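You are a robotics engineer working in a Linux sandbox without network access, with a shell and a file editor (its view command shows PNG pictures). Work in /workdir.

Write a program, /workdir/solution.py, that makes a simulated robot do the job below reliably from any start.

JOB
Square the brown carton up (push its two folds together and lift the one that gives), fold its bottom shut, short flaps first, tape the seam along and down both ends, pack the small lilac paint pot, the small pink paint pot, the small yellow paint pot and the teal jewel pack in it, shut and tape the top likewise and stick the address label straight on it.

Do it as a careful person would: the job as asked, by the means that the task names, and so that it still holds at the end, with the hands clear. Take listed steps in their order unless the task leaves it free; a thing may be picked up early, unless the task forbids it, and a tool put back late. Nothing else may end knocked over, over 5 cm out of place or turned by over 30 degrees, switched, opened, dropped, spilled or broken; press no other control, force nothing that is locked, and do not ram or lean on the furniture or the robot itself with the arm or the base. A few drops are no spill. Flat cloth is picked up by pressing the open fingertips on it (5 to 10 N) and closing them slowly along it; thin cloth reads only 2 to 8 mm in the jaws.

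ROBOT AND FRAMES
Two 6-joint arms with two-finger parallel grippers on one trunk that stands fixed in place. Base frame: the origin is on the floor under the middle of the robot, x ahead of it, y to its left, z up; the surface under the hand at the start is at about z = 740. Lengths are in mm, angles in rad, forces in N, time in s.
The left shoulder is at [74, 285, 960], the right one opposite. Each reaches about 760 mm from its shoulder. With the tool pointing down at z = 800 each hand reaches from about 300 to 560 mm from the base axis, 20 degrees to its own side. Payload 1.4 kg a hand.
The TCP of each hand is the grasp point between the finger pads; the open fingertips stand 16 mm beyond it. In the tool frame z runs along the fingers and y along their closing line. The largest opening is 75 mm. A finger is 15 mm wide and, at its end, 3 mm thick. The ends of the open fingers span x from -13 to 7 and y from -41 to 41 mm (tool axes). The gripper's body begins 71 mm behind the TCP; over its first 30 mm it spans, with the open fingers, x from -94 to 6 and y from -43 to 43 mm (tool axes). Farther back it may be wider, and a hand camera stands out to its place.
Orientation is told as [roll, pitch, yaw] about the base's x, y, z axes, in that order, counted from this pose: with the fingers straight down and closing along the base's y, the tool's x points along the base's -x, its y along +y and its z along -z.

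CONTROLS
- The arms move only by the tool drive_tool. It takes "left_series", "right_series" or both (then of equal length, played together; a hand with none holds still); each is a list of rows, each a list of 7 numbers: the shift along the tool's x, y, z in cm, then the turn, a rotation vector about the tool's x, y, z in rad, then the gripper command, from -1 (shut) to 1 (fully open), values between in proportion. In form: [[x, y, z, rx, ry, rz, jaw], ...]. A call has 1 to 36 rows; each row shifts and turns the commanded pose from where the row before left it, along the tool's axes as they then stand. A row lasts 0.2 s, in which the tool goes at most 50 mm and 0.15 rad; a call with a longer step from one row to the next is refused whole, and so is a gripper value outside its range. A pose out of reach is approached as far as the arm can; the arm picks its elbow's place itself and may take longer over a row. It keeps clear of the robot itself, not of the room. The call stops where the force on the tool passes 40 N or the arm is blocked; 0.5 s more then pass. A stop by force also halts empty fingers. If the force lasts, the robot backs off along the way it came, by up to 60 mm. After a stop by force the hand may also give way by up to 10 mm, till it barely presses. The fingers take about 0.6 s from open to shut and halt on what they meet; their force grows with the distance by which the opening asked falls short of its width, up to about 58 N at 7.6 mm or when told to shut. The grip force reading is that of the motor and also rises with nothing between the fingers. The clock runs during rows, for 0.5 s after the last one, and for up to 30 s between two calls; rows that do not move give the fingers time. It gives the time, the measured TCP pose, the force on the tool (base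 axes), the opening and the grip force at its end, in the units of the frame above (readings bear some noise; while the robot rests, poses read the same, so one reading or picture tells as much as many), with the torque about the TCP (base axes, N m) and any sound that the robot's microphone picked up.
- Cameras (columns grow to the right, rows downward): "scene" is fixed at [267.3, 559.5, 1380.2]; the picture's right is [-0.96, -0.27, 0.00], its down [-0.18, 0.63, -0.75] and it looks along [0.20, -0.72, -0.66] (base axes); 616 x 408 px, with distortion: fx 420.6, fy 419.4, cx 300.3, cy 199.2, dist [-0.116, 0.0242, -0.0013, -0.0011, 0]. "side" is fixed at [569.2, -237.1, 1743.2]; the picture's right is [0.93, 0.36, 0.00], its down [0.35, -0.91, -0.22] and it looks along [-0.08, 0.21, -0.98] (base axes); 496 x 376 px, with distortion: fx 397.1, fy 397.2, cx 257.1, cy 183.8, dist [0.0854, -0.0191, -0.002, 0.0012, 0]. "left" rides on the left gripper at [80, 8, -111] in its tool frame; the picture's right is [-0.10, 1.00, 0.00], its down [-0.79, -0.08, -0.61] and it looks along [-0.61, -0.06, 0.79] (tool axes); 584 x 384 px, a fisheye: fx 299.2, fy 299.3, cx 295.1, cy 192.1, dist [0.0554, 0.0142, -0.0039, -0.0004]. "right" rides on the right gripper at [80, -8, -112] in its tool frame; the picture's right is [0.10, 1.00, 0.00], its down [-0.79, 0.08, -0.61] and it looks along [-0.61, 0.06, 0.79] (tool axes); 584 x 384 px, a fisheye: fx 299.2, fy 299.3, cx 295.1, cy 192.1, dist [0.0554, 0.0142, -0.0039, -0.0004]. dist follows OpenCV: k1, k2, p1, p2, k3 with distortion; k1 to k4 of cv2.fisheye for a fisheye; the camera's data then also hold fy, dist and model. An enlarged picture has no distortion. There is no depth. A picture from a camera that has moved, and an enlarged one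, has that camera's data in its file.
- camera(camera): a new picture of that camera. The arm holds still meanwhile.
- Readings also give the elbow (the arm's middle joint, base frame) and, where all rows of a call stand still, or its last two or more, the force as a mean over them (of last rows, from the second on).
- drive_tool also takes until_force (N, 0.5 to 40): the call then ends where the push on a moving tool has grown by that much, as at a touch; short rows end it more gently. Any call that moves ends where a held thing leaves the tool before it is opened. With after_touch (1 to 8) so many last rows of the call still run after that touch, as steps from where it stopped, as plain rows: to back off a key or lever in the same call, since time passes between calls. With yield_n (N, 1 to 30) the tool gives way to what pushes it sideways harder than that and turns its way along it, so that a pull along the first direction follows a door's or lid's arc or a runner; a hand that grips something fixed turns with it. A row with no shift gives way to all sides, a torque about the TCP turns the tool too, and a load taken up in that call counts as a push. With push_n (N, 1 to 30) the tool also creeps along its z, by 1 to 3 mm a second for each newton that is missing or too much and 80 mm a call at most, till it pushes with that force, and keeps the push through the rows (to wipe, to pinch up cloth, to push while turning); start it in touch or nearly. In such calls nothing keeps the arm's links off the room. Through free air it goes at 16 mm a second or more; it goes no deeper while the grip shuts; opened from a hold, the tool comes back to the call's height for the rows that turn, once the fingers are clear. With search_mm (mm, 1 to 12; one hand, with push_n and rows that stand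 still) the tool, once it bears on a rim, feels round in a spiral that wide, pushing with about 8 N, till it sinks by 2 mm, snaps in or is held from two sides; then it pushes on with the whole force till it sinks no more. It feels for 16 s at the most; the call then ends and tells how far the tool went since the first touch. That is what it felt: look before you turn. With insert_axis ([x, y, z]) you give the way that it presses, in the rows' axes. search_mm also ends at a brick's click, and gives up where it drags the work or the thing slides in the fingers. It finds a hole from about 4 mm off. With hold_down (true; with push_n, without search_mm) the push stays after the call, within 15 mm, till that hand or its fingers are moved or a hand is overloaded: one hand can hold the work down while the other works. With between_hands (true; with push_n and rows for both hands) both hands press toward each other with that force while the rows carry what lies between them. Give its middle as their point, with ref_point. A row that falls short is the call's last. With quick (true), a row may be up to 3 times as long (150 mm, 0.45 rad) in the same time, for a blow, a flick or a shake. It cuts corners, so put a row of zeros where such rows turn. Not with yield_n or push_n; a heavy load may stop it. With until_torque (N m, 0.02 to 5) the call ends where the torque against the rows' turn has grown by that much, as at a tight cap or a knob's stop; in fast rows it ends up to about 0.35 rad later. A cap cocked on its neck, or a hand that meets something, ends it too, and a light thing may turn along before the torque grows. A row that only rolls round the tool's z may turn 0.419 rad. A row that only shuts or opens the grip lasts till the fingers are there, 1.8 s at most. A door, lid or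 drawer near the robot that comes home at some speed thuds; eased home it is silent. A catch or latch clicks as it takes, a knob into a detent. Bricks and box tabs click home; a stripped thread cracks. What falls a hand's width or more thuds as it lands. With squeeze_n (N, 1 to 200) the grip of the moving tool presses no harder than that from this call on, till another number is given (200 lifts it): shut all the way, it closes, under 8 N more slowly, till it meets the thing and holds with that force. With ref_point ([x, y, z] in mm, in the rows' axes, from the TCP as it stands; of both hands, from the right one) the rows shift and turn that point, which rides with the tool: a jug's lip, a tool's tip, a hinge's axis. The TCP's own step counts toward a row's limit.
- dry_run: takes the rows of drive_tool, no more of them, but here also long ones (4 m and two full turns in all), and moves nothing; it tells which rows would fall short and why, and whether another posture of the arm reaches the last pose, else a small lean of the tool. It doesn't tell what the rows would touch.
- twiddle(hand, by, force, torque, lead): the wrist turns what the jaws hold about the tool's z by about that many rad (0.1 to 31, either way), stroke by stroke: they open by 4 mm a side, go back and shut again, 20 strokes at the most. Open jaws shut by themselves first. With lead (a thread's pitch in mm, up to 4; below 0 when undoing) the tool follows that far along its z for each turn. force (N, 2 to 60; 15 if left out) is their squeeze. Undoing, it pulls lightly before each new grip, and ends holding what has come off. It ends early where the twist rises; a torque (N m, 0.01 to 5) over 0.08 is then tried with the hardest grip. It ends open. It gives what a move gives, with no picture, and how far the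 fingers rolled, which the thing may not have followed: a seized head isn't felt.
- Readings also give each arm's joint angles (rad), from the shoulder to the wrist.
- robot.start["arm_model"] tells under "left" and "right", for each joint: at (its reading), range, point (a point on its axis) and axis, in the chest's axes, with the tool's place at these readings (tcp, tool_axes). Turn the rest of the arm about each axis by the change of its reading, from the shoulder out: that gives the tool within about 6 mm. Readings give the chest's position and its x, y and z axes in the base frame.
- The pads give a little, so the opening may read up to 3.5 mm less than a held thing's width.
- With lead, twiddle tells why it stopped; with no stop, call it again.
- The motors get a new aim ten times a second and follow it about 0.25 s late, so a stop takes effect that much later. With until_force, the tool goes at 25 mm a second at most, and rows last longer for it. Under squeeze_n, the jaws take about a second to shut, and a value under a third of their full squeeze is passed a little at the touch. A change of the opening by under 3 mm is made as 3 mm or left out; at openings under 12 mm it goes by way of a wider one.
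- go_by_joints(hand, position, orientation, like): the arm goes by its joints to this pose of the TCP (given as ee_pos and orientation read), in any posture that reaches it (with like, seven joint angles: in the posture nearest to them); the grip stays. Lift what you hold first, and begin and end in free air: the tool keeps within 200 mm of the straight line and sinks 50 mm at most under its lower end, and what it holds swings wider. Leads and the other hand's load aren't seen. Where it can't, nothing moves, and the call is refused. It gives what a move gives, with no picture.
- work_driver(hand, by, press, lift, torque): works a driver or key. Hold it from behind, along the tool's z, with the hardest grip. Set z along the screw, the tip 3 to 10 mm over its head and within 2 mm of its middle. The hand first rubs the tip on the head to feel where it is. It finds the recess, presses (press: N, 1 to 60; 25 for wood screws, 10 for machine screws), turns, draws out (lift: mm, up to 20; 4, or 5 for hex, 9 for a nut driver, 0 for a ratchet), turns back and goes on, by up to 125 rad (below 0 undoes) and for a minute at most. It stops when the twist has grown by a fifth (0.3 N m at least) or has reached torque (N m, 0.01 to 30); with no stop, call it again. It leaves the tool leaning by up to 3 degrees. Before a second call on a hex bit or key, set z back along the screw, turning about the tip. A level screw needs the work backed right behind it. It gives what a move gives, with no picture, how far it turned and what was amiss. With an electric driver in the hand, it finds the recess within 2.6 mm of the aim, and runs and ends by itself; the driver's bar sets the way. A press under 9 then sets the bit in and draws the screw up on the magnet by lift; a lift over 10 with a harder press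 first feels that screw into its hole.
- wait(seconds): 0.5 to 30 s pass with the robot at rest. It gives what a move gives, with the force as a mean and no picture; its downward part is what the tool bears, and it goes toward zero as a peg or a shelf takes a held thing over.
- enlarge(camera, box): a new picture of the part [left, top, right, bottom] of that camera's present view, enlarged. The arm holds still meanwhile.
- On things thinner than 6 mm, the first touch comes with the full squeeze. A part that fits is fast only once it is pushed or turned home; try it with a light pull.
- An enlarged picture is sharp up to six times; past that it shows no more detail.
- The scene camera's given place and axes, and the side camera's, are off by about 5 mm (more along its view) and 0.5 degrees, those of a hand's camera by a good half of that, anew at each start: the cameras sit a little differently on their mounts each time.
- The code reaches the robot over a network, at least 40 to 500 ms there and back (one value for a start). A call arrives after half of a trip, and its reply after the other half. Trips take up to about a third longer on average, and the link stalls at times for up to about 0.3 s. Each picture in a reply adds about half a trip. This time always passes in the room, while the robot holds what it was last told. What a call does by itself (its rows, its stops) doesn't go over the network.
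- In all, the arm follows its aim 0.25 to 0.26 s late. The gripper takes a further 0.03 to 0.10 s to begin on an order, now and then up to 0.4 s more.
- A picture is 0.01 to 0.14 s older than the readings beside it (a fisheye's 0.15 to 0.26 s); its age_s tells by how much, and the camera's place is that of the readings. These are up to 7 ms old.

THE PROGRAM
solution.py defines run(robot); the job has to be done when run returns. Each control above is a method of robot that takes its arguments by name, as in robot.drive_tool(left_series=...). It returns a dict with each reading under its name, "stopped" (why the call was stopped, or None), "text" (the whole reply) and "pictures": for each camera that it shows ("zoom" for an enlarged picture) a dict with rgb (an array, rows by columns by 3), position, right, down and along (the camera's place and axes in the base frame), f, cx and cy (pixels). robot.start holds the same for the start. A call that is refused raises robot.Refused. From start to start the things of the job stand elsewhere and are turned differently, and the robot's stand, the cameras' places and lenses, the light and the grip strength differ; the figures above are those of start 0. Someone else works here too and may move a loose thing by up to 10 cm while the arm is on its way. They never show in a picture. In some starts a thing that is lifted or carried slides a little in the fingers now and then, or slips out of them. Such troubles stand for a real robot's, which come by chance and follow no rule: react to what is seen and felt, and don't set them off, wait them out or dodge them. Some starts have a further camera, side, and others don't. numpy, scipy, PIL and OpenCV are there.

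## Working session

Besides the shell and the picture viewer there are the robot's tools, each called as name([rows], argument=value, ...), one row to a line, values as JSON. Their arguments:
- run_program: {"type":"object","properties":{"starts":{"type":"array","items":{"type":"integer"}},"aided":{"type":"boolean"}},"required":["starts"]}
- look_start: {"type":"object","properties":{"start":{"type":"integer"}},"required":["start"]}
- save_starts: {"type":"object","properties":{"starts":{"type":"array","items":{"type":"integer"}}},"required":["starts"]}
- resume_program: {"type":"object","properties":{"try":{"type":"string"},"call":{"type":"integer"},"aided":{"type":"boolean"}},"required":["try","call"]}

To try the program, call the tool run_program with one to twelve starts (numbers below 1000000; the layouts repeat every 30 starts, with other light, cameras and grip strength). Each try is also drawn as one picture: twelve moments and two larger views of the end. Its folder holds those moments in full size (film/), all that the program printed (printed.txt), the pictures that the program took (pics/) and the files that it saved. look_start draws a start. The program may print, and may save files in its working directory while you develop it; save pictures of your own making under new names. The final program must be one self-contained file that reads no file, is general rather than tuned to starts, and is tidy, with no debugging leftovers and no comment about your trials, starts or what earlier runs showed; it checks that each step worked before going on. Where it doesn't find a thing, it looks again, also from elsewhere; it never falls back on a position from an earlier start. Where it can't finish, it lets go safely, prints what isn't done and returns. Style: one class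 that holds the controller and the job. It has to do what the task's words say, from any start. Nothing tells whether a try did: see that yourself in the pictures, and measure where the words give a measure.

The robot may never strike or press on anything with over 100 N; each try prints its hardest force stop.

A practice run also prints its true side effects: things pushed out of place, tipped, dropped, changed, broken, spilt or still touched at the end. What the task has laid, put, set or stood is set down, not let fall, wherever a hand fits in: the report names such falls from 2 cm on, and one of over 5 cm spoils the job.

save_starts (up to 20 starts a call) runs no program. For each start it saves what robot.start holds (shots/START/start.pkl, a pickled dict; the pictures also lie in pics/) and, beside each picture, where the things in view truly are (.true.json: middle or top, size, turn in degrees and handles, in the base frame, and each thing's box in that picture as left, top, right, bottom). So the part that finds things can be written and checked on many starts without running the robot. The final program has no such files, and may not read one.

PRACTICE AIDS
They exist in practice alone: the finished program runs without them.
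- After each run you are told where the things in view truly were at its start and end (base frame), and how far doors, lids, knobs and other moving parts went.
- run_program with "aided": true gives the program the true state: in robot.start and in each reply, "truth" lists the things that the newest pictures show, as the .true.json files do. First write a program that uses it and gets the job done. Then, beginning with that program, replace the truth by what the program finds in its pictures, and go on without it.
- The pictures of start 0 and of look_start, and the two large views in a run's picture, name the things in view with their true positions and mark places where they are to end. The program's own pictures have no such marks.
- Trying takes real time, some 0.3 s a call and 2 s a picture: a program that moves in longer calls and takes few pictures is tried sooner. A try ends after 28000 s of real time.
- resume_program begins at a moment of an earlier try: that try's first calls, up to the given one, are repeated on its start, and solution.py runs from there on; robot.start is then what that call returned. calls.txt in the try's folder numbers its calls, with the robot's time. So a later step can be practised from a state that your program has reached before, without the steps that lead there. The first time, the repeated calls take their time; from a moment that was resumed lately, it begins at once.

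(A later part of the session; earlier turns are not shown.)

```bash
cd /workdir; cat src/b_const.py src/c_motion.py
```

```text
# ---------------------------------------------------------------- hands and things

GOODS = ('lilac pot', 'pink pot', 'yellow pot', 'jewel pack')
OPEN = 75.0
FINGERTIPS = vec([7, -38.5, 15.3], [7, 38.5, 15.3])     # as a hand camera sees the open ones
TIP_CORNERS = vec([(x, y, 16) for x in (-4, 7) for y in (-2.5, 2.5)])
CHEST = block(np.zeros(3), np.eye(3), (-200, -440, 780), (168, 440, 865))
SHOULDER = {h: block(BASE[h], np.eye(3), (-52, -52, -100), (52, 52, 70)) for h in HANDS}
PARK = {h: Way(vec(215, 385 * SIDE[h], 1020), aim(0, 12)) for h in HANDS}
SURVEY = {
    'left': [[.43, .52, 1.35, .71, 2.29, -.28], [.65, -.37, 2.29, .6, 2.1, -1.39],
             [.18, .41, 2.66, -1.34, 1.64, -1.84], [-.17, -.12, 1.73, 1.08, 1.18, .99],
             [.74, -.3, 2.6, .19, 2.13, 1.3], [-.15, .57, 2.24, -.96, .66, 1.5],
             [-.41, -.43, 2.53, .67, .66, -.94], [-.28, .81, 1.29, .96, .31, -.84]],
    'right': [[-.17, .23, 2.06, .7, .53, .36], [.07, .01, 2.75, -.88, .53, 1.69],
              [.59, -.4, 2.08, .74, 1.48, 1.54], [0, 1, .95, 1.09, .37, .18],
              [-.43, -.14, 2.86, -.68, .49, -1.89], [.83, -.01, 2.78, -.66, 2.13, -1.55],
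              [-.12, -.2, 1.81, 1.11, 1.12, -1.8], [.4, .47, 1.1, .95, 1.68, -.52]]}
# Spread of the errors: shift and turn of a fixed camera or an arm's base; for an arm also its
# joint offsets and the shift and turn of its camera.
HAND_SPREAD = vec([6] * 3 + [.008, .008, .002] + [.015] * 3 + [.04] * 3 + [3] * 3 + [.005] * 3)
FIXED_SPREAD = vec([7] * 3 + [.009] * 3)


WORK = vec(400, 20)                                     # where both arms work best
PACKING = vec(380, -40)                                 # where the right hand gets upright into the carton
STILL = np.zeros(3)
NOTHING = np.zeros((0, 4))
SLACK = 8                                               # by which the blank slides up to the left fingertip
AMPLE = 14                                              # mm of room that are enough for any move


def tip_at(point, R, force=STILL, jaw=0):
    return Way(vec(point) - 16 * R[:, 2], R, jaw, vec(force))


def touch(point, R, toward, force=STILL, jaw=0):
    """The way whose fingertip bears on a face at the point, coming at it along toward."""
    weight = np.exp(TIP_CORNERS @ (toward @ R) / 1.5)
    return Way(vec(point) - R @ (weight @ TIP_CORNERS / weight.sum()), R, jaw, vec(force))


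def shifted(way, shift, **changes):
    return way._replace(p=way.p + shift, **changes)


def carried(place, ways):
    """Ways given in a thing's frame, in the base frame."""
    G = turn('z', place.yaw)
    return [way._replace(p=place.at + G @ way.p, R=G @ way.R, force=G @ way.force) for way in ways]


def towed(way, start, end, drag=0):
    """Ways that take a hand along with a thing from one place to another, in the frame of the first."""
    shift, swing = (end.at - start.at) @ turn('z', start.yaw), end.yaw - start.yaw
    ways = [carried(Place(shift * share, swing * share), [way])[0] for share in np.linspace(0, 1, 5)]
    return [w._replace(force=w.force + drag * unit(ways[-1].p - way.p + 1e-6)) for w in ways]


def hinged(inward, angle):
    """For a flap folded inward by an angle: the direction from its hinge to its edge, and that of folding on."""
    sin, cos = math.sin(deg(angle)), math.cos(deg(angle))
    return inward * sin + UP * cos, inward * cos - UP * sin


def beside(R, out):
    """Whether a shut hand with its fingertip on a wall keeps clear of that wall."""
    spheres = gripper(0)
    points = (spheres[:, :3] - 16 * UP) @ R.T
    return (points @ out - spheres[:, 3] + 7 > .12 * norm(points)).all()


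class Trouble(Exception):
    """A step cannot be done."""


class Packer:
    """The controller and the job."""

    def __init__(self, robot):
        self.robot = robot
        self.reply = robot.start
        self.fixed = [name for name in robot.start['pictures'] if name not in HANDS]
        self.error = {name: np.zeros(18 if name in HANDS else 6) for name in (*HANDS, *self.fixed)}
        self.mount, self.clear, self.command, self.goal, self.bias = {}, {}, {}, {}, {}
        self.load = dict.fromkeys(HANDS)
        self.contact = dict.fromkeys(HANDS, 10 * UP)
        self.cargo = dict.fromkeys(HANDS)
        self.places, self.things, self.packed, self.heard = {}, {}, [], ''
        self.gun_grip = GUN_GRIP
        for hand in HANDS:
            p, R = self.reading(hand)
            view = make_view(hand, robot.start['pictures'][hand])
            self.mount[hand] = (view.at - p) @ R, R.T @ view.R
            self.goal[hand] = Way(jaw=OPEN)
            self.adopt(hand)

    # ------------------------------------------------------------ motion

    def call(self, control, **arguments):
        reply = getattr(self.robot, control)(**arguments)
        if 'left_ee_pos' in reply:
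            self.reply = reply
            self.heard += ''.join(line for line in reply['text'].splitlines() if line.startswith('heard'))
        return reply

    def reading(self, hand):
        angles = Rotation.from_euler('xyz', self.reply[hand + '_orientation'])
        return vec(self.reply[hand + '_ee_pos']), angles.as_matrix() @ FINGERS_DOWN

    def width(self, hand):
        return self.reply[hand + '_width']

    def joints(self, hand):
        """The joints as read, and the torques that they bear."""
        q = inverse(hand, *self.reading(hand))[0]
        beyond = inverse(hand, *self.command[hand])[0] - q
        return q, own_weight(chain(hand, q)) + GAIN * (beyond - np.clip(beyond, -FRICTION, FRICTION) * .7)

    @staticmethod
    def deviation(error, torque):
        """True joint angles less those read."""
        return error[6:12] - FLEX * torque - PLAY * np.tanh(torque / GAIN / .01)

    def true_pose(self, hand, joints, error):
        p, R = chain(hand, joints[0] + self.deviation(error, joints[1]))[:2]
        return BASE[hand] + error[:3] + rot(error[3:6]) @ (p - BASE[hand]), rot(error[3:6]) @ R

    def pose(self, hand):
        return self.true_pose(hand, self.joints(hand), self.error[hand])

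    def solve(self, hand, pose):
        """The true joint angles for a pose, and their margin."""
        shift, tilt = self.error[hand][:3], rot(self.error[hand][3:6])
        return inverse(hand, BASE[hand] + (pose[0] - BASE[hand] - shift) @ tilt, tilt.T @ pose[1])

    def adopt(self, hand, known=True):
        """Take the place where a hand stands as its goal; unless it is known to be so, command it first."""
        self.command[hand] = self.reading(hand)
        if not known:
            with contextlib.suppress(self.robot.Refused):
                self.call('go_by_joints', hand=hand, position=self.reply[hand + '_ee_pos'],
                          orientation=self.reply[hand + '_orientation'])
        self.bias[hand] = np.zeros(6)
        self.goal[hand] = Way(*self.pose(hand), self.goal[hand].jaw, np.zeros(3))

    def order(self, hand, q, bias, force):
        """The pose to command so that the arm truly stands at q while it exerts the force."""
        c = chain(hand, q)
        torque = joint_torque(c, c.p + c.R @ self.contact[hand], force)
        if self.load[hand]:
            weight, centre = self.load[hand]
            torque = torque + joint_torque(c, c.p + c.R @ centre, weight * UP)
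        q = q + bias + torque / GAIN - self.deviation(self.error[hand], own_weight(c) + torque)
        return chain(hand, np.clip(q, Q_MIN + .004, Q_MAX - .004))[:2]

    @staticmethod
    def between(hand, a, b, count, by_joints=False):
        """So many even steps from pose a to pose b."""
        shares = np.arange(1, count + 1) / count
        if by_joints:
            qa, qb = inverse(hand, *a[:2])[0], inverse(hand, *b[:2])[0]
            return [chain(hand, qa + (qb - qa) * s)[:2] for s in shares[:-1]] + [tuple(b[:2])]
        w = rot_vector(a[1].T @ b[1])
        return [(a[0] + (b[0] - a[0]) * s, a[1] @ rot(w * s)) for s in shares]

    @staticmethod
    def stride(a, b, step, swing):
        return max(norm(b[0] - a[0]) / step, norm(rot_vector(a[1].T @ b[1])) / swing)

    def move(self, left=None, right=None, step=25, swing=.1, by_joints=False, hold=0, **options):
        """Lead the hands together through their waypoints; returns why they stopped, if they did."""
        routes = {h: w if isinstance(w, list) else [w] for h, w in zip(HANDS, (left, right)) if w is not None}
        paths = {h: [self.goal[h]] for h in routes}
        for i in range(max(map(len, routes.values()))):
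            ends = {h: Way(*(old if new is None else new
                             for new, old in zip(Way(*route[min(i, len(route) - 1)]), paths[h][-1])))
                    for h, route in routes.items()}
            count = max(1, *(math.ceil(norm(ends[h].force - paths[h][-1].force) / 3) for h in routes))
            while True:
                legs = {h: self.between(h, paths[h][-1], ends[h], count, by_joints) for h in routes}
                excess = max(self.stride(a, b, step, swing)
                             for h in routes for a, b in zip([paths[h][-1]] + legs[h], legs[h]))
                if excess <= 1.001:
                    break
                count = max(count + 1, int(count * excess))
            for h in routes:
                forces = np.linspace(paths[h][-1].force, ends[h].force, count + 1)[1:]
                paths[h] += [Way(*pose, ends[h].jaw, force) for pose, force in zip(legs[h], forces)]
        plans = {}
        for h, path in paths.items():
            path += [path[-1]] * hold
            solved = [self.solve(h, way) for way in path]
            if min(margin for _, margin in solved[1:]) < min(solved[0][1], 0) - .06:
                raise Trouble(f'a pose is out of the {h} arm\'s reach')
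            bias, plans[h] = self.bias[h], []
            for (before, _), (q, _), way in zip(solved, solved[1:], path[1:]):
                bias = np.clip(bias + 4 * (q - before), np.minimum(bias, -FRICTION), np.maximum(bias, FRICTION))
                plans[h].append((self.order(h, q, bias, way.force), way, bias))
        return self.play(plans, **options)

    def play(self, plans, **options):
        """Send planned commands as rows, in as many calls as they take."""
        rows, states = {h: [] for h in plans}, {h: [] for h in plans}
        now = dict(self.command)
        for steps in zip(*plans.values()):
            count = 1 + int(max(self.stride(now[h], step[0], 49, .147) for h, step in zip(plans, steps)))
            for h, (command, way, bias) in zip(plans, steps):
                for pose in self.between(h, now[h], command, count):
                    p, R = now[h]
                    rows[h].append(np.r_[(pose[0] - p) @ R / 10, rot_vector(R.T @ pose[1]),
                                         np.clip(2 * way.jaw / OPEN - 1, -1, 1)].tolist())
                    states[h].append((pose, way, bias))
                    now[h] = pose
        for first in range(0, len(rows[h]), 36):
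            reply = self.call('drive_tool', **{h + '_series': rows[h][first:first + 36] for h in plans}, **options)
            for h in plans:
                self.command[h], self.goal[h], self.bias[h] = states[h][first:first + 36][-1]
            known = 'commanded pose is now' in reply['text']
            if reply['stopped'] or known or 'out of reach' in reply['text']:
                for h in plans:
                    self.adopt(h, known)
                return reply['stopped'] or 'ended early'
        return None

    def settle(self, *hands, tolerance=1.5, tries=2):
        """Work off what friction leaves between free hands and their goals."""
        for _ in range(tries):
            plans = {}
            for h in hands:
                way, pose = self.goal[h], self.pose(h)
                if self.stride(pose, way, tolerance, .012) > 1:
                    q, bias = self.solve(h, way)[0], self.bias[h]
                    lack = q - self.solve(h, pose)[0]
                    bias = bias + np.clip(3 * lack, np.minimum(-FRICTION - bias, lack), np.maximum(FRICTION - bias, lack))
                    bias = np.clip(bias, -4 * FRICTION, 4 * FRICTION)
                    plans[h] = [(self.order(h, q, bias, way.force), way, bias)] * 2
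            if not plans:
                return
            self.play(plans)

    def swing_to(self, left=None, right=None, hold=0):
        return self.move(left, right, step=45, swing=.14, by_joints=True, hold=hold)

    def spheres(self, hand, q, way=Way(), true=True):
        """Spheres that cover an arm in a posture: as it truly stands, or as its controller takes it to."""
        jaw, error = self.goal[hand].jaw if way.jaw is None else way.jaw, self.error[hand]
        if not true:
            return body(chain(hand, q - error[6:12]), jaw)
        spheres = body(chain(hand, q), jaw, self.cargo[hand] if way.cargo is None else way.cargo)
        spheres[:, :3] = BASE[hand] + error[:3] + (spheres[:, :3] - BASE[hand]) @ rot(error[3:6]).T
        return spheres

    def gaps(self, hand, q, way, ignore=()):
        """Room (mm) that a posture leaves to the table, the chest, its own upper arm, the other arm and each thing."""
        def to_robot(spheres, true):
            tool, arm = np.split(spheres, [-len(ARM)])
            theirs = None if other in ignore else self.spheres(other, self.solve(other, self.goal[other])[0], true=true)
            return vec(clearance(spheres, CHEST).min() + 3 + 5 * true, min(clearance(tool, SHOULDER[hand]).min() + 8, apart(tool, arm[:6])),
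                       math.inf if theirs is None else apart(spheres, theirs) - 8)

        other, own = HANDS[hand == 'left'], self.spheres(hand, q, way)
        robot = to_robot(own, True)
        if robot.min() < 45:
            robot = np.minimum(robot, to_robot(self.spheres(hand, q, way, False), False))
        heights = own[:, 2] - own[:, 3] - TABLE
        if 'table' in ignore:
            heights[:2 * len(FINGER)] += 28
            heights[2 * len(FINGER) + len(PALM):-len(ARM)] += 28
        return np.r_[heights.min(), robot, room(own, [b for name, blocks in self.things.items() if name not in ignore for b in blocks])]

    def ease(self, hand, ways, ignore=(), floor=-math.inf):
        """The least room that some poses leave, with 0.01 rad to a joint's limit counted as 1 mm.

        It is not worked out in full once it falls to the floor.
        """
        least, postures = math.inf, []
        for way in ways:
            q, margin = self.solve(hand, way)
            least = min(least, 100 * margin - 100 * (margin < 0))
            postures.append(q)
            if least <= floor:
                return least
        for q, way in zip(postures, ways):
            least = min(least, self.gaps(hand, q, way, ignore).min())
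            if least <= floor:
                break
        return least

    def route(self, hand, way, shyness=.1):
        """Waypoints that lead a hand to a pose round everything known; it draws away from what its ends are close to."""
        now = self.goal[hand]
        wide = Way(jaw=max(now.jaw, way.jaw or 0))
        start, end = self.solve(hand, now)[0], self.solve(hand, way)[0]
        ends = [(q, self.gaps(hand, q, wide) - 3) for q in (start, end)]

        def span(a, b):
            return abs((b - a) * vec(400, 400, 400, 240, 200, 160)).max()

        def fits(q):
            need = np.min([gaps + shyness * max(span(q, at) - 25, 0) for at, gaps in ends], 0)
            return (self.gaps(hand, q, wide) >= np.minimum(need, 22)).all()

        def free(a, b):
            return all(fits(a + (b - a) * share) for share in (np.arange(2 + span(a, b) // 12) * .618 + .5) % 1)

        def pose_of(q):
            return Way(*self.true_pose(hand, (q, np.zeros(6)), np.r_[self.error[hand][:6], np.zeros(6)]), way.jaw)

        if free(start, end):
            return [way]
        rng = np.random.default_rng(0)
        seen = [start], [end]
        for k in range(400 if shyness else 1500):
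            middle = (start, end, (start + end) / 2)[k % 3]
            q = np.clip(middle + rng.normal(size=6) * min(.15 + k / 300, .9) + vec(0, -.2, 0, 0, 0, 0), Q_MIN + .1, Q_MAX - .1)
            if not fits(q) or norm(self.solve(hand, pose_of(q))[0] - q) > .1:
                continue
            for side in (0, 1):
                if free(seen[side][0], q):
                    for mate in sorted(seen[1 - side], key=lambda m: norm(m - q) + norm(m - seen[1 - side][0]))[:4]:
                        if free(q, mate):
                            vias = (mate, q) if side else (q, mate)
                            return [pose_of(via) for via in vias if via is not start and via is not end] + [way]
                    seen[side].append(q)
        if shyness:
            return self.route(hand, way, 0)
        raise Trouble(f'the {hand} arm finds no way round the things on the table')

    def travel(self, hold=0, **ways):
        """Take one hand after the other to its pose, first the one whose pose is freer of the other arm."""
        leeway = {hand: self.gaps(hand, self.solve(hand, way)[0], way)[3] for hand, way in ways.items()}
        order = sorted(ways, key=leeway.get, reverse=True)
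        if leeway[order[0]] < 12 and len(order) > 1:
            self.stand_by(order[1])
        for hand in order:
            for shyness in (.1, .3, .5):
                if not self.swing_to(**{hand: self.route(hand, ways[hand], shyness)}, hold=hold):
                    break
            else:
                raise Trouble(f'the {hand} arm is held up on its way')

    def stand_by(self, hand):
        if self.stride(self.goal[hand], PARK[hand], 20, .2) > 1:
            self.travel(**{hand: PARK[hand]._replace(jaw=OPEN if self.cargo[hand] is None else 0)})

    def grip(self, hand, jaw, **options):
        return self.move(**{hand: Way(jaw=jaw)}, hold=4, **options)

    def begin(self):
        """Make the commanded poses known, then clear the table's view."""
        for h in HANDS:
            self.adopt(h, False)
        self.swing_to(**PARK)
```

```bash
cd /workdir; cat src/e_find.py src/f_plan.py src/g_goods.py
```

```text
    # ------------------------------------------------------------ keeping track of things

    def inset(self, points):
        """How far points lie inside the table's near and side edges."""
        own = (points - self.table.at) @ turn('z', self.table.yaw)
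        return np.minimum(own[..., 0], np.minimum(own[..., 1], self.table.shape[0] - own[..., 1]))

    def note(self, name, place):
        self.places[name], self.things[name] = place, blocks_of(name, place)
        return place

    def forget(self, name):
        self.things.pop(name, None)
        return self.places.pop(name)

    def search(self, views, name, allowed=True):
        """Find a thing anywhere on the table."""
        kind = KINDS[name]
        for guess in scout(views, kind.marks, kind.yaws, (self.inset(MAP) > 10) & allowed):
            if guess.match > .05:
                place = fit(views, kind.model, guess._replace(shape=(2,) * (name == 'blank')), (5, *kind.spread))
                if place.match > {'card': .15, 'label': .2}.get(name, .45) and place.doubt[:2].max() < 3:
                    return place
        return None

    def map_table(self, shots):
        """Find the table and everything on it, and level the calibration by them."""
        shots, found = [self.tinted(shot) for shot in shots], {}
        small = ('tape gun', 'label', *GOODS)
        for names, reaches in ((small[:1], (20, 14, 10, 7, 5, 4)), (small, (8, 6, 4, 3, 3)), ((*small, 'blank', 'card'), ())):
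            views = [self.place(shot) for shot in shots]
            self.table = table_frame(views)
            found.update((name, place) for name in names if name not in found
                         for place in [self.search(views, name)] if place)
            self.level(shots, found, reaches)
        for name, place in found.items():
            self.note(name, fit(views, KINDS[name].model, place, (2, *KINDS[name].spread)))
        corner, axes, width = self.table.at, turn('z', self.table.yaw), self.table.shape[0]
        self.things['room'] = [block(corner, axes, (-900, -500, 0), (1500, 2, 2000))]
        beside = ((MAP - corner) @ axes)[(votes(views, 'teal', TABLE + 20) > .3) & (self.inset(MAP) < 0)]
        beside = beside[(beside[:, 0] > 0) & (beside[:, 1] > width)]
        if len(beside) > 100:
            low, high = np.percentile(beside, (1, 99), 0)
            self.things['room'].append(block(corner, axes, (*low[:2] - 10, 0), (*high[:2] + 10, TABLE + 45)))
        for h in HANDS:
            self.goal[h] = Way(*self.pose(h), *self.goal[h][2:])

    def pictures_of(self, point):
        """Views from the fixed cameras, and from the hand cameras that face a point."""
        names = list(self.fixed)
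        for h in HANDS:
            (p, R), (offset, axes) = self.pose(h), self.mount[h]
            if unit(point - p - R @ offset) @ R @ axes[:, 2] > .55:
                names.append(h)
        return [self.look(name) for name in names]

    def watch(self, hand, point, distance, aside=0):
        """Take a hand to where its camera has a clear view of a point."""
        offset, axes = self.mount[hand]
        ahead = bearing(point - BASE[hand]) + aside
        for share, tilt, swing in itertools.product((1, .8, 1.25, 1.6), (25, 10, 40, 55, 0), (0, 20, -20, 40, -40)):
            R = aim(ahead - SIDE[hand] * swing, tilt)
            way = Way(point - R @ (axes @ unit((0, -.3, 1)) * distance * share + offset), R, OPEN, STILL)
            if self.ease(hand, [way], floor=25) > 25:
                with contextlib.suppress(Trouble):
                    return self.travel(hold=4, **{hand: way})
                break
        return self.travel(hold=4, **{hand: PARK[hand]})

    def middle(self, name):
        blocks = self.things[name]
        return np.mean([b.centre for b in blocks], 0)

    def track(self, views, name):
        """A thing's place in some views: where it was last, or else near there. None if it is not made out."""
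        kind, last = KINDS[name], self.places[name]

        def sure(place):
            return place and place.match > (.3 if name == 'label' else .5) and place.doubt[:2].max() < 1.5

        place = fit(views, kind.model, last, (6, *kind.spread))
        if name == 'blank' and place.match < .75:
            starts = [last._replace(shape=(opening,)) for opening in (2, 12, 25, 40, 55, 70, 85)]
            last = place = max((fit(views, kind.model, start, (14, 6, 6)) for start in starts), key=lambda p: p.match)
        if not sure(place) and name in ('blank', 'carton'):
            lump = [('brown', TABLE + 12 + (self.middle(name)[2] - TABLE) * .8, np.vstack([ring(35), ring(75)]))]
            peak = next(scout(views, lump, [0], (self.inset(MAP) > 0) & (norm(MAP - last.at) < 280))).at - self.middle(name)
            starts = [nudged(last, np.r_[xy, yaw, np.zeros(len(last.shape))]) for yaw in (0, -20, 20, -40, 40)
                      for xy in np.vstack([(0, 0), peak[:2], peak[:2] + ring(45, count=6)])]
            stiff = np.r_[30, 15, np.minimum(kind.spread[1:], 2)]
            place = max((fit(views, kind.model, start, stiff) for start in starts), key=lambda p: p.match)
            place = fit(views, kind.model, place, (6, *kind.spread))
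        elif not sure(place):
            place = self.search(views, name, norm(MAP - last.at) < 260)
        return place if sure(place) else None

    def locate(self, name, hands=HANDS):
        """Measure a thing's place anew; where that fails, some hands go to look from elsewhere."""
        for aside in (0, 35, -35, None):
            place = self.track(self.pictures_of(self.middle(name)), name)
            if place:
                return self.note(name, place)
            if aside is not None:
                for h in hands:
                    self.watch(h, self.middle(name), 400, aside)
        raise Trouble(f'the {name} is not to be seen')

    def inspect(self, name, hands=HANDS):
        """Step back and measure a thing's place."""
        for h in hands:
            self.watch(h, self.middle(name), 400)
        return self.locate(name, hands)

    def seek(self, name):
        """Look all over the right half of the table for a thing that has not been seen."""
        for x, y in ((200, 150), (400, 150), (120, 330), (300, 380), (150, 750), (400, 750)):
            point = self.table.at + turn('z', self.table.yaw) @ vec(x, y, TABLE)
            self.watch('right' if y < 500 else 'left', point, 330)
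            place = self.search(self.pictures_of(point), name)
            if place:
                return self.note(name, place)
        raise Trouble(f'the {name} is nowhere to be seen')

    # ------------------------------------------------------------ planning
    # A recipe gives, for a hand and a style, some legs: lists of ways in the frame of the thing worked on.
    # A task holds a recipe and the styles to choose from for each hand that takes part.

    def styled(self, hand, place, recipe, styles, ignore, floor=-math.inf):
        """The legs of the first style that leaves a hand ample room, or else of the best, and that room."""
        best = None
        for style in styles:
            legs = [carried(place, leg) for leg in recipe(hand, *style)]
            value = self.ease(hand, sum(legs, []), ignore, floor)
            if value > floor:
                best, floor = legs, value
            if floor >= AMPLE:
                break
        return best, floor

    def rehearse(self, name, place, tasks, ignore=(), floor=-math.inf):
        """The least room that some tasks leave with the thing at that place, and the spheres that the arms pass."""
        least, passed = math.inf, [NOTHING]
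        for task in tasks:
            for h, (recipe, styles) in task.items():
                legs, value = self.styled(h, place, recipe, styles, (name, 'table', *HANDS, *ignore), floor)
                if legs is None:
                    return floor, None
                least = min(least, value)
                passed += [self.spheres(h, self.solve(h, way)[0], way) for way in sum(legs, [])]
        return least, np.vstack(passed)

    @staticmethod
    def on_the_way(name, start, end, sweep, count=5):
        """The blocks of a thing at some places between two; at the last it also sweeps so far ahead."""
        change = np.r_[(end.at - start.at)[:2], end.yaw - start.yaw, np.zeros(len(start.shape))]
        way = [blocks_of(name, nudged(start, change * share)) for share in np.linspace(0, 1, count + int(abs(change[2]) / 25))]
        return way[:-1] + [way[-1] + blocks_of(name, end._replace(at=end.at + sweep * heading(end.yaw))) * (sweep > 0)]

    def in_the_way(self, passed, blocks):
        """Those of the goods that stand in the way of some spheres and blocks, the nearest first."""
        names = [name for name in GOODS if name in self.things and
                 min(room(passed, self.things[name]).min(), room(shell(self.things[name]), blocks).min(initial=99)) < 10]
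        return sorted(names, key=lambda name: norm(self.middle(name) - BASE['right']))

    def choose_station(self, name, ideal, swings, tasks, feet, sweep, bonus, reach=150):
        """A place near the ideal one at which a thing stands firm and the tasks can be done, and the room left."""
        now = self.places[name]
        fixtures = [CHEST] + [b for other, blocks in self.things.items() if other not in (name, *GOODS) for b in blocks]
        steps = np.arange(-reach, reach + 1, 25)
        wishes = [(math.hypot(x, y, 3 * swing), now._replace(at=ideal.at + vec(x, y, 0), yaw=ideal.yaw + swing))
                  for x, y, swing in itertools.product(steps, steps, swings) if math.hypot(x, y) <= reach]
        if min(swings) - 8 < now.yaw - ideal.yaw < max(swings) + 8:
            wishes.append((math.hypot(norm(now.at - ideal.at), 3 * (now.yaw - ideal.yaw)) - bonus, now))
        best, least = None, 600
        for cost, place in sorted(wishes, key=lambda wish: wish[0]):
            floor = AMPLE - (least - cost) / 15
            value = min(AMPLE, self.inset(place.at + feet @ turn('z', place.yaw).T).min())
            if value > floor:
                way = self.on_the_way(name, now, place, sweep)
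                first, *rest = (room(shell(blocks), fixtures) for blocks in way)
                value = min(value, rest[-1].min() + 5, (np.min(rest, 0) - np.minimum(first, 5)).min() * 3 + AMPLE + 6)
            if value > floor:
                left, passed = self.rehearse(name, place, tasks, GOODS, floor)
                value = min(value, left)
            if value > floor:
                cost += 15 * (AMPLE - value) + 50 * len(self.in_the_way(passed, sum(way, [])))
                if cost < least:
                    best, least = (place, value), cost
        if best is None:
            raise Trouble(f'there is no room on the table to work on the {name}')
        return best

    def approach(self, name, task, ignore=()):
        """Take the hands to the start of a task and look again from there; returns each hand's legs."""
        for _ in range(4):
            place, plan = self.places[name], {}
            for h, (recipe, choice) in task.items():
                plan[h], value = self.styled(h, place, recipe, choice, (name, 'table', *HANDS, *ignore))
                if value < -15:
                    raise Trouble(f'the {h} hand cannot get at the {name}')
            for h in HANDS:
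                if h not in task and self.cargo[h] is None:
                    self.stand_by(h)
            self.travel(hold=4, **{h: legs[0][0] for h, legs in plan.items()})
            now = self.track(self.pictures_of(self.middle(name)), name)
            if now is None:
                now = self.inspect(name, [h for h in HANDS if self.cargo[h] is None])
                if norm(now.at - place.at) < 8 and abs(now.yaw - place.yaw) < 4:
                    self.travel(**{h: legs[0][0] for h, legs in plan.items()})
            self.note(name, now)
            if norm(now.at - place.at) < 8 and abs(now.yaw - place.yaw) < 4:
                return self.moved_along(plan, place, now)
        raise Trouble(f'the {name} does not stay put')

    @staticmethod
    def moved_along(plan, old, new):
        change = Place(new.at - turn('z', new.yaw - old.yaw) @ old.at, new.yaw - old.yaw)
        return {h: [carried(change, leg) for leg in legs] for h, legs in plan.items()}

    def follow(self, plan, leg, hands=HANDS, **options):
        """Play one leg of a plan."""
        return self.move(**{h: legs[leg] for h, legs in plan.items() if h in hands}, **options)

    # ------------------------------------------------------------ the goods

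    @staticmethod
    def grasping(hand, name, azimuth, tilt, sideways=0):
        R = lean(azimuth, sideways, tilt)
        way = Way(UP * 773, R, 64, STILL)
        if name == 'jewel pack':
            way = Way(UP * 758 - 9 * heading(azimuth - wrap(azimuth, 180)), R, min(66 + abs(wrap(azimuth, 180)) / 2, OPEN), STILL)
        above = shifted(way, UP * 55 - R[:, 2] * 15)
        return [above], [shifted(way, UP * 30)], [way], [shifted(way, UP * 22, jaw=0)]

    def grasps(self, name, place):
        """The styles in which to take a thing, the most upright first."""
        ahead = bearing(place.at - BASE['right']) - place.yaw
        if name == 'jewel pack':
            square = ahead - wrap(ahead, 180)
            styles = itertools.product([square + d for d in (0, 15, -15, 30, -30)] + [square + 180], range(-24, 61, 8), (0, 12, -12))
            cost = lambda azimuth, tilt, sideways: max(tilt, -2 * tilt) + 1.5 * abs(wrap(azimuth, 180)) + 1.5 * abs(sideways)
        else:
            styles = itertools.product([ahead + d for d in range(-75, 76, 15)], range(-18, 65, 6), (0, 15, -15))
            cost = lambda azimuth, tilt, sideways: max(tilt, -2 * tilt) + .15 * abs(azimuth - ahead) + 5 * abs(sideways)
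        return [(name, *style) for style in sorted(styles, key=lambda style: cost(*style))]

    def take(self, name, depth=0):
        """Pick up one of the goods; returns its axes in the hand's."""
        for _ in range(4):
            if name not in self.places:
                self.seek(name)
            self.stand_by('left')
            self.watch('right', self.middle(name), 230)
            place = self.locate(name, ['right'])
            task = {'right': (self.grasping, self.grasps(name, place))}
            if depth < 2:
                self.clear_for(name, task, depth + 1)
            plan = self.approach(name, task)
            self.follow(plan, 1, step=15)
            self.settle('right')
            self.follow(plan, 2, step=8)
            self.settle('right', tries=1)
            self.grip('right', 0, squeeze_n=14)
            place, (p, R) = self.places[name], self.pose('right')
            if 36 < self.width('right') < 52:
                if name == 'jewel pack':
                    place = place._replace(yaw=place.yaw + wrap(bearing(R[:, 1]) - 90 - place.yaw, 180))
                place = place._replace(at=place.at - R[:, 1] * (1, 1, 0) * ((self.middle(name) - p) @ R[:, 1]))
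                self.hold = hold_of(name, place, (p, R))
                self.cargo['right'] = self.hold[1]
                self.things.pop(name)
                self.follow(plan, 3, step=8, hold=2)
                if self.holds(name):
                    return R.T @ turn('z', place.yaw)
            else:
                self.grip('right', plan['right'][0][0].jaw)
                self.follow(plan, 0, step=15)
        raise Trouble(f'the {name} does not come up')

    def holds(self, name):
        """Whether the right hand still has it; if not, it is taken to lie under the hand."""
        if self.width('right') > 30:
            return True
        self.cargo['right'] = None
        self.move(right=shifted(self.goal['right'], UP * 50, jaw=OPEN))
        self.note(name, self.places[name]._replace(at=self.goal['right'].p * (1, 1, 0)))
        return False

    def let_go(self, name, place):
        self.grip('right', 58)
        self.cargo['right'] = None
        self.note(name, place)

    def free_spots(self, name, passed, blocks, toward):
        """Places for one of the goods, out of the way of some spheres and blocks, each after its cost."""
        spots = MAP[::5, ::5].reshape(-1, 3)
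        reach = norm((spots - BASE['right'])[:, :2])
        spots = spots[(self.inset(spots) > 42) & (reach > 200) & (reach < 620)]
        probes = np.c_[spots + UP * 760, np.full(len(spots), 42 if name == 'jewel pack' else 24)]
        others = [CHEST] + [b for other, parts in self.things.items() if other != name for b in parts]
        gap = np.min([clearance(probes, b) for b in others + blocks], 0)
        low = passed[passed[:, 2] - passed[:, 3] < 800]
        if len(low):
            gap = np.minimum(gap, (spatial.distance.cdist(probes[:, :2], low[:, :2]) - low[:, 3]).min(1) - probes[:, 3])
        reach = norm((spots - BASE['right'])[:, :2])
        cost = (4 * np.maximum(55 - gap, 0) + 2 * np.maximum(reach - 440, 0) + 2 * np.maximum(290 - reach, 0)
                + 3 * np.maximum(270 - norm(spots - vec(*WORK, 0)), 0) + .2 * norm(spots - toward))
        return [(cost[k], spots[k]) for k in np.argsort(cost) if gap[k] > 15][:60]

    def setting(self, name, passed, blocks):
        """The legs by which the right hand sets what it holds down at the best free spot."""
        old, R, best, least = self.places[name].at, self.pose('right')[1], None, math.inf
        for (cost, spot), swing in itertools.product(self.free_spots(name, passed, blocks, old) + [(900, old)], (0, 30, -30, 60, -60)):
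            G = turn('z', bearing(spot - BASE['right']) - bearing(old - BASE['right']) + swing) @ R
            way = Way(spot + UP * TABLE - G @ self.hold[0], G, 0, STILL, NOTHING)
            ways = shifted(way, UP * 55), shifted(way, UP * 14), shifted(way, UP * 1.5), shifted(way, UP * 50, jaw=58)
            floor = AMPLE - (least - cost) / 20
            with self.reserving(blocks):
                value = min(AMPLE, self.ease('right', [ways[0], ways[1]._replace(jaw=58), ways[3]], ('table', *HANDS), floor))
            if value > floor:
                best, least = [[way] for way in ways], cost + 20 * (AMPLE - value)
        return best

    def relocate(self, name, passed, blocks, depth=0):
        """Set one of the goods down elsewhere, within easy reach."""
        for _ in range(3):
            axes = self.take(name, depth)
            plan = {'right': self.setting(name, passed, blocks)}
            if self.convey(name, plan['right'][0][0]):
                self.follow(plan, 1, step=12)
                self.settle('right', tries=1)
                self.follow(plan, 2, step=5)
                p, R = self.pose('right')
                self.let_go(name, Place((p + R @ self.hold[0]) * (1, 1, 0), bearing(R @ axes[:, 0])))
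                return self.follow(plan, 3, step=15)
        raise Trouble(f'the {name} keeps slipping')

    def convey(self, name, way):
        """Carry what the right hand holds to a pose; False if it is lost on the way."""
        inward = unit((BASE['right'] - self.goal['right'].p) * (1, 1, 0))
        lifts = [shifted(self.goal['right'], UP * 35 + inward * back) for back in (0, 15, 30, -15)]
        self.move(right=max(lifts, key=lambda lift: min(5, self.ease('right', [lift], ['table']))), step=12)
        for via in self.route('right', way):
            for _ in range(3):
                if not self.holds(name):
                    return False
                if not self.move(right=via, step=30, by_joints=True):
                    break
        return self.holds(name)

    @contextlib.contextmanager
    def reserving(self, blocks):
        self.things['reserved'] = blocks
        yield
        del self.things['reserved']

    def access(self, name, tilt=90):
        """The room that there is to take one of the goods with the hand tilted by no more than so much."""
        styles = [style for style in self.grasps(name, self.places[name]) if style[2] <= tilt]
        return self.rehearse(name, self.places[name], [{'right': (self.grasping, styles)}], (*GOODS, 'blank'))[0]

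    def gather(self):
        """While the blank lies flat, move those of the goods that would be hard to get at beside the standing carton."""
        places = self.usual(PACKING + (0, 1.6 * self.table.yaw), 50 - self.table.yaw / 2), self.usual(WORK + (25, 0), 25)
        blocks = [block(place.at, turn('z', place.yaw), (-120, -85, TABLE), (120, 85, 920)) for place in places]
        for name in sorted(GOODS, key=lambda name: norm(self.middle(name) - BASE['right'])):
            with self.reserving(blocks):
                later = self.access(name)
            if later < min(self.access(name) - 3, 9) or name in self.in_the_way(NOTHING, blocks):
                self.relocate(name, NOTHING, blocks)

    def make_room(self, passed, blocks, depth=0, spare=None):
        for name in self.in_the_way(passed, blocks):
            if name != spare:
                self.relocate(name, passed, blocks, depth)

    def clear_for(self, name, task, depth=0):
        if self.rehearse(name, self.places[name], [task])[0] < 3:
            self.make_room(self.rehearse(name, self.places[name], [task], GOODS)[1], [], depth, spare=name)

    def position(self, name, mover, ideal, swings, tasks, feet, sweep=0):
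        """Clear a place at which some tasks can be done, and have the mover bring a thing there."""
        for bonus in (70, 110, 160, 250):
            station = self.choose_station(name, ideal, swings, tasks, feet, sweep, bonus)[0]
            self.make_room(self.rehearse(name, station, tasks, GOODS)[1],
                           sum(self.on_the_way(name, self.places[name], station, sweep, 9), []))
            if station is self.places[name]:
                return
            mover(station)
```

```bash
cd /workdir; cat src/h_erect.py src/i_fold.py
```

```text
    # ------------------------------------------------------------ from the flat blank to a standing carton

    def slide_blank(self, station):
        """Press a fingertip of each hand on the blank and draw it to its place."""
        def sliding(hand, x, azimuth, tilt):
            way = touch((x, 15, 750), aim(azimuth, tilt), -UP)
            ways = towed(way._replace(force=-4 * UP), self.places['blank'], station, 2.5)
            return ([shifted(way, 60 * UP)], [shifted(way, 14 * UP)], [way._replace(force=-4 * UP)], ways,
                    [shifted(ways[-1], 10 * UP, force=STILL), shifted(ways[-1], 60 * UP, force=STILL)])

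        place, task = self.places['blank'], {}
        for h, xs in zip(HANDS, ((60, 20), (-190, -150))):
            ahead = bearing((place.at + station.at) / 2 - BASE[h]) - (place.yaw + station.yaw) / 2 + 15 * SIDE[h]
            task[h] = sliding, [(x, ahead + d, tilt) for tilt in (15, 30, 45, 58) for x in xs for d in (0, -25, 25)]
        plan = self.approach('blank', task)
        self.follow(plan, 1, hold=1)
        self.follow(plan, 2, step=6, hold=1)
        self.follow(plan, 3, step=10, swing=.05, hold=1)
        self.follow(plan, 4, step=15)
        self.note('blank', station)
        self.inspect('blank')

    @staticmethod
    def far_fold(opening):
        """The fold that rises as the blank opens, and the push toward the other fold that keeps it rising."""
        fold = vec(SLACK - LENGTH / 2, 0, TABLE + BOARD) + WIDTH * heading(180 - opening)[[0, 2, 1]]
        return fold, unit(vec(SLACK + LENGTH / 2, 0, TABLE) - fold) * np.interp(opening, (8, 15, 25, 35, 50, 108), (22, 18, 13, 9, 6.5, 5))

    def stopping(self, openings, azimuth, tilt):
        """The left fingertip, leaning away on the table, stops the lower layer at the near fold."""
        def stop(opening, push):
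            R = lean(azimuth, -np.interp(opening, (50, 108), (32, 50)), tilt)
            return touch((SLACK + LENGTH / 2 + 5, 0, TABLE + 1.5), R, -UP, (-push, 0, -2 - .07 * push))

        way, last = (stop(a, 0)._replace(force=STILL) for a in (2, openings[-1]))
        return ([shifted(way, vec(8, 0, 60))], [shifted(way, vec(1, 0, 14))], [stop(2, 0), stop(2, 0), stop(2, 4)],
                [stop(a, self.far_fold(a)[1][0]) for a in openings],
                [last, shifted(last, vec(12, 0, 20)), shifted(last, vec(50, 0, 65))])

    def breaking(self, hand, azimuth, tilt):
        """The shut right fingers overhang the far fold, lift it and push till the layers part."""
        def wedge(opening, push):
            R = lean(azimuth, -6 - .1 * opening, tilt)
            return Way(self.far_fold(opening)[0] + BOARD * UP - R @ vec(1.5, 5.5, 4), R, 0, vec(push))

        rising = (9, 10, 15, 25, 35, 50, 65)
        if hand == 'left':
            legs = self.stopping((2, *rising), azimuth, tilt)
            first = legs[3][0]
            legs[3][:2] = [first._replace(force=first.force * share) for share in (.4, self.effort)]
            return legs
        way = wedge(2, STILL)
        return ([shifted(way, vec(-22, 0, 60))], [shifted(way, vec(-20, 0, 14))],
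                [shifted(way, vec(-18, 0, 1)), wedge(2, (1, 0, -1)), wedge(2, (5, 0, -1))],
                [wedge(9, self.far_fold(9)[1] * .4)] + [wedge(a, self.far_fold(a)[1] * (self.effort if a == 9 else 1)) for a in rising],
                [wedge(48, (2, 0, -1)), wedge(36, STILL), shifted(wedge(30, STILL), vec(-20, 0, 15)), shifted(wedge(30, STILL), vec(-30, 0, 60))])

    def squaring(self, hand, azimuth, tilt):
        """The open right fingers straddle the far fold and take it over, beyond square."""
        R, now = lean(azimuth, 22, tilt), self.places['blank'].shape[0]

        def cradle(opening, force=STILL):
            fold = self.far_fold(opening)[0] + BOARD * UP
            return touch(fold + vec(-BOARD + 19 / math.tan(deg(max(opening, 90))), 0, -19) + 25 * R[:, 1], R, -UP, force, 50)

        now = now if now > 12 else 25
        openings = np.linspace(now + 6, 108, 7)
        if hand == 'left':
            return self.stopping(openings, azimuth, tilt)
        way, square = cradle(now), cradle(90)
        return ([shifted(way, vec(-24, 0, 60))], [shifted(way, vec(-22, 0, 20))],
                [shifted(way, vec(-20, 0, 3)), cradle(now, (1, 0, -1)), cradle(now, (4, 0, -1))],
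                [cradle(a, self.far_fold(a)[1] - 2 * UP) for a in openings], [cradle(108, (1, 0, -11))] * 3,
                [cradle(a, (1.5, 0, -push)) for a, push in ((118, 10), (126, 9), (131, 8))],
                [cradle(a, (0, 0, -2)) for a in (122, 108, 95)] + [shifted(square, vec(x, 0, z)) for x, z in ((-10, 6), (-45, 12), (-75, 50))])

    def open_blank(self, task, expected):
        """Push the blank's folds together; returns the angle at which it stays."""
        plan = self.approach('blank', task)
        self.follow(plan, 1, step=15)
        self.settle(*HANDS)
        self.follow(plan, 2, step=5, hold=1)
        self.follow(plan, 3, step=6)
        self.follow(plan, 4, step=12)
        if len(plan['right']) > 5:
            self.note('blank', self.places['blank']._replace(shape=(108,)))
            self.stand_by('left')
            self.follow(plan, 5, ['right'], step=6)
            for _ in range(2):
                self.call('wait', seconds=30)
            self.follow(plan, 6, ['right'], step=8)
        self.note('blank', self.places['blank']._replace(shape=(expected,)))
        return self.inspect('blank').shape[0]

    def tipping(self, hand, azimuth, tilt):
        """Pinched near its bottom flaps and lifted, the tube swings down onto its top flaps."""
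        side, opening = SIDE[hand], max(self.places['blank'].shape[0], 80)
        R, inward = lean(azimuth, -42 * side, tilt), vec(-side, 0, 0)

        def pinch(y, z, gap=0, force=5):
            return touch((side * (113.5 + gap) - 25 / math.tan(deg(opening)), y, z), R, inward, force * inward)

        rising = (37, 800), (37, 840), (37, 880), (37, 900), (15, 903), (-10, 904), (-35, 901)
        return ([pinch(37, 860, 55, 0)], [pinch(37, 772, 22, 0), pinch(37, 768, 12, 0)], [pinch(37, 768)],
                [pinch(*point) for point in rising], [pinch(-35, 901, 0, 0), pinch(-35, 905, 45, 0)])

    def tip_up(self, task):
        plan = self.approach('blank', task)
        self.follow(plan, 1, step=15)
        self.settle(*HANDS)
        self.follow(plan, 2, step=4, hold=2)
        self.follow(plan, 3, step=9, hold=2)
        self.follow(plan, 4, step=12)
        lying = self.forget('blank')
        self.note('carton', Place(lying.at + turn('z', lying.yaw) @ vec(-2, -85, 0), lying.yaw,
                                  (RIM['bottom'], 180 - lying.shape[0], 0, 0, 0, 0)))
        self.inspect('carton')

    def erect(self):
        """Square the blank up and stand it on its top flaps."""
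        stops = [(-90 + d, tilt) for tilt in (5, 20, 30) for d in (0, -20, 20)]
        breaking = {'left': (self.breaking, stops), 'right': (self.breaking, [(-90, tilt) for tilt in (12, 22, 32, 42)])}
        squaring = {'left': (self.squaring, stops), 'right': (self.squaring, [(-90, tilt) for tilt in (15, 25, 35, 45, 5)])}
        tipping = {h: (self.tipping, [(-90 + d, tilt) for tilt in (20, 30, 40, 5) for d in (0, -15, 15)]) for h in HANDS}
        ideal = Place(vec(*WORK, 0) + vec(0, 10 + 2 * self.table.yaw, 0), 95 + self.table.yaw / 2)
        feet = np.c_[np.vstack([lattice((-95, 95), (-105, 105)), [(-170, 0)]]), np.zeros(5)]
        self.effort = 1.1
        line_up = functools.partial(self.position, 'blank', self.slide_blank, ideal, range(-24, 25, 8), [breaking, squaring, tipping], feet)
        line_up()
        self.gather()
        for _ in range(7):
            if self.places['blank'].shape[0] < 13 or (self.places['blank'].shape[0] < 35 and
                                                      self.rehearse('blank', self.places['blank'], [squaring, tipping])[0] < 0):
                line_up()
            opening = self.places['blank'].shape[0]
            if opening > 76:
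                return self.tip_up(tipping)
            if self.open_blank(*((breaking, 25) if opening < 13 else (squaring, 85))) < 13:
                self.effort = min(self.effort + .15, 1.4)
        raise Trouble('the carton does not square up')
    # ------------------------------------------------------------ moving the carton and folding its flaps

    @staticmethod
    def pinches(out, ahead):
        """Tool axes for a fingertip on a wall that faces out, the handiest first. Its back edge would slip."""
        styles = itertools.product(range(-90, 91, 10), (0, 25, -25, 40, -40, 50, -50, 65, -65), range(-15, 91, 15))
        styles = sorted(styles, key=lambda style: abs(style[0]) + abs(style[1]) + abs(style[2] - 30))
        return [R for swing, sideways, tilt in styles for R in [lean(ahead + swing, sideways, tilt)] if out @ R[:, 0] < -.08 and beside(R, out)]

    def sliding(self, hand, end, out, R):
        now = self.places['carton']
        way = touch(out * (113.5, 78.5, 0) + UP * min(now.shape[0] - 28, 840), R, -out, -4.5 * out)
        ways, away = towed(way, now, end, .4 + .2 * len(self.packed)), turn('z', end.yaw - now.yaw) @ out
        return ([shifted(way, 45 * out + 15 * UP, force=STILL)], [shifted(way, 12 * out, force=STILL)], [way], ways,
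                [shifted(ways[-1], gap * away, force=STILL) for gap in (0, 40)])

    def stage(self, station):
        """How far toward a place the carton can be slid with one pinch, and the task of doing so."""
        now, best, least = self.places['carton'], None, -15
        for share in vec(1, .8, .65, .5, .35, .2) * min(1, 60 / abs(station.yaw - now.yaw + 1e-6)):
            end = now._replace(at=now.at + (station.at - now.at) * share, yaw=now.yaw + (station.yaw - now.yaw) * share)
            yaw = (now.yaw + end.yaw) / 2
            for wall in sorted(range(-180, 181, 90), key=lambda wall: abs(wall + yaw - 90))[:2]:
                task = {h: (self.sliding, [(end, out, R) for R in self.pinches(out, bearing((now.at + end.at) / 2 - BASE[h]) - yaw)])
                        for h in HANDS for out in [SIDE[h] * heading(wall)]}
                value = self.rehearse('carton', now, [task], GOODS, least + 3)[0]
                if value > least + 3:
                    best, least = (share, end, task), value
                if least > 6:
                    return best
        if best is None:
            raise Trouble('the hands cannot get at the carton')
        return best

    def bring(self, station):
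        """Pinch the carton between a fingertip of each hand and slide it to its place, in stages if need be."""
        for _ in range(5):
            share, end, task = self.stage(station)
            self.clear_for('carton', task)
            plan = self.approach('carton', task)
            self.follow(plan, 1, step=15)
            self.settle(*HANDS, tries=1)
            self.follow(plan, 2, step=4, hold=2)
            self.follow(plan, 3, step=9, swing=.05, hold=2)
            self.follow(plan, 4, step=12)
            self.note('carton', end)
            self.locate('carton')
            if share == 1:
                return

    def usual(self, at, yaw):
        """A place for the carton, moved to the right where the table leaves the tape gun little room."""
        return Place(vec(*at, 0) - vec(0, .35, 0) * max(145 - self.inset(vec(400, 300, 0)), 0), yaw)

    def set_up(self, yaw, swings, tasks, at=WORK, overhang=15, sweep=0):
        """Have the carton stand where some tasks can be done."""
        feet = np.c_[lattice((overhang - 114, 114 - overhang), (overhang - 79, 79 - overhang)), np.zeros(4)]
        self.position('carton', self.bring, self.usual(at, yaw), swings, tasks, feet, sweep)

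    def expect(self, short, long):
        place = self.places['carton']
        self.note('carton', place._replace(shape=(*place.shape[:2], long, short, long, short)))

    def tucking(self, hand, swing):
        """A fingertip takes a short flap over and on down, so that it springs back no higher than level."""
        side, rim = SIDE[hand], self.places['carton'].shape[0]

        def push(angle, force=0, gap=0, tilt=86):
            out, on = hinged(vec(-side, 0, 0), angle)
            R = aim(90 + 90 * side + swing * np.interp(angle, (20, 70), (1, .3)),
                    np.interp(angle, (0, 35, 90, 120, 150), (tilt, 55, 50, 32, 15)))
            return touch(vec(111.8 * side, 0, rim - 4) + 60 * out - (2 + gap) * on, R, on, force * on)

        return ([shifted(push(0, gap=40), 15 * UP)], [push(0, gap=10)],
                [push(a, min(5, 2 + a / 8)) for a in (0, 18, 35, 55, 75, 90, 105, 120, 135, 150)],
                [push(a) for a in (135, 120, 105, 90, 60)] + [shifted(push(0, gap=25, tilt=50), 30 * UP)])

    def fold_shorts(self):
        task = {h: (self.tucking, [(swing * SIDE[h],) for swing in (12, 18, 24)]) for h in HANDS}
        self.set_up(90, (0, -5, 5, -10, 10, 15), [task])
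        for _ in range(3):
            plan = self.approach('carton', task)
            self.follow(plan, 1, step=15)
            self.settle(*HANDS, tries=1)
            self.follow(plan, 2, step=8, hold=10)
            behind = max((self.goal[h].p - self.pose(h)[0]) @ unit(plan[h][2][-1].force) for h in HANDS)
            self.follow(plan, 3, step=14)
            self.expect(90, 0)
            self.locate('carton')
            if behind < 8:
                return
        raise Trouble('the short flaps do not go down')

    def edging(self, hand, azimuth, tilt):
        """Level fingers bear on a long flap's edge and draw it over."""
        side, rim = SIDE[hand], self.places['carton'].shape[0]

        def edge(angle):
            out, on = hinged(vec(0, -side, 0), angle)
            R = aim(azimuth, np.interp(angle, (0, 50, 90), (tilt, min(tilt, 86), 78)))
            point = vec(15 * side, 77 * side, rim) + FLAP * out - on * 1.7 * min(angle / 30, 1)
            return Way(point - R @ vec(7, 0, 3), R, 0, on * 7.5 * min(1, angle / 8) - out * np.interp(angle, (0, 20, 70), (11, 9, 0)))

        first, last = edge(0), edge(90)
        return ([shifted(first, 48 * UP, force=STILL)], [shifted(first, 9 * UP, force=STILL)], [first],
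                [edge(a) for a in (8, 16, 26, 38, 50, 62, 76, 90)],
                [shifted(last, shift, force=STILL) for shift in (20 * UP, 75 * UP, vec(0, 70 * side, 95))])

    def fold_longs(self, later, sweep):
        """Crease both long flaps shut together; they spring back about half way. False if they jam."""
        task = {h: (self.edging, [(azimuth, tilt) for tilt in (92, 86) for azimuth in azimuths])
                for h, azimuths in zip(HANDS, ((-90, -78, -102, -66), (66, 59, 53)))}
        self.set_up(28, range(-12, 19, 6), [task, *later], sweep=sweep)
        for _ in range(2):
            plan = self.approach('carton', task)
            self.follow(plan, 1, step=15, hold=1)
            self.settle(*HANDS)
            self.follow(plan, 2, hold=1)
            self.follow(plan, 3, step=6, hold=10)
            self.follow(plan, 4, step=14)
            self.expect(90, 47)
            views, place = self.pictures_of(self.middle('carton')), self.places['carton']
            starts = [place._replace(shape=(*place.shape[:2], right, 90, left, 90)) for right in (47, 5) for left in (47, 5)]
            self.note('carton', max((fit(views, standing_carton, start, (6, *KINDS['carton'].spread)) for start in starts),
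                                    key=lambda place: place.match))
            if min(self.inspect('carton').shape[2::2]) > 30:
                return True
        return False
```

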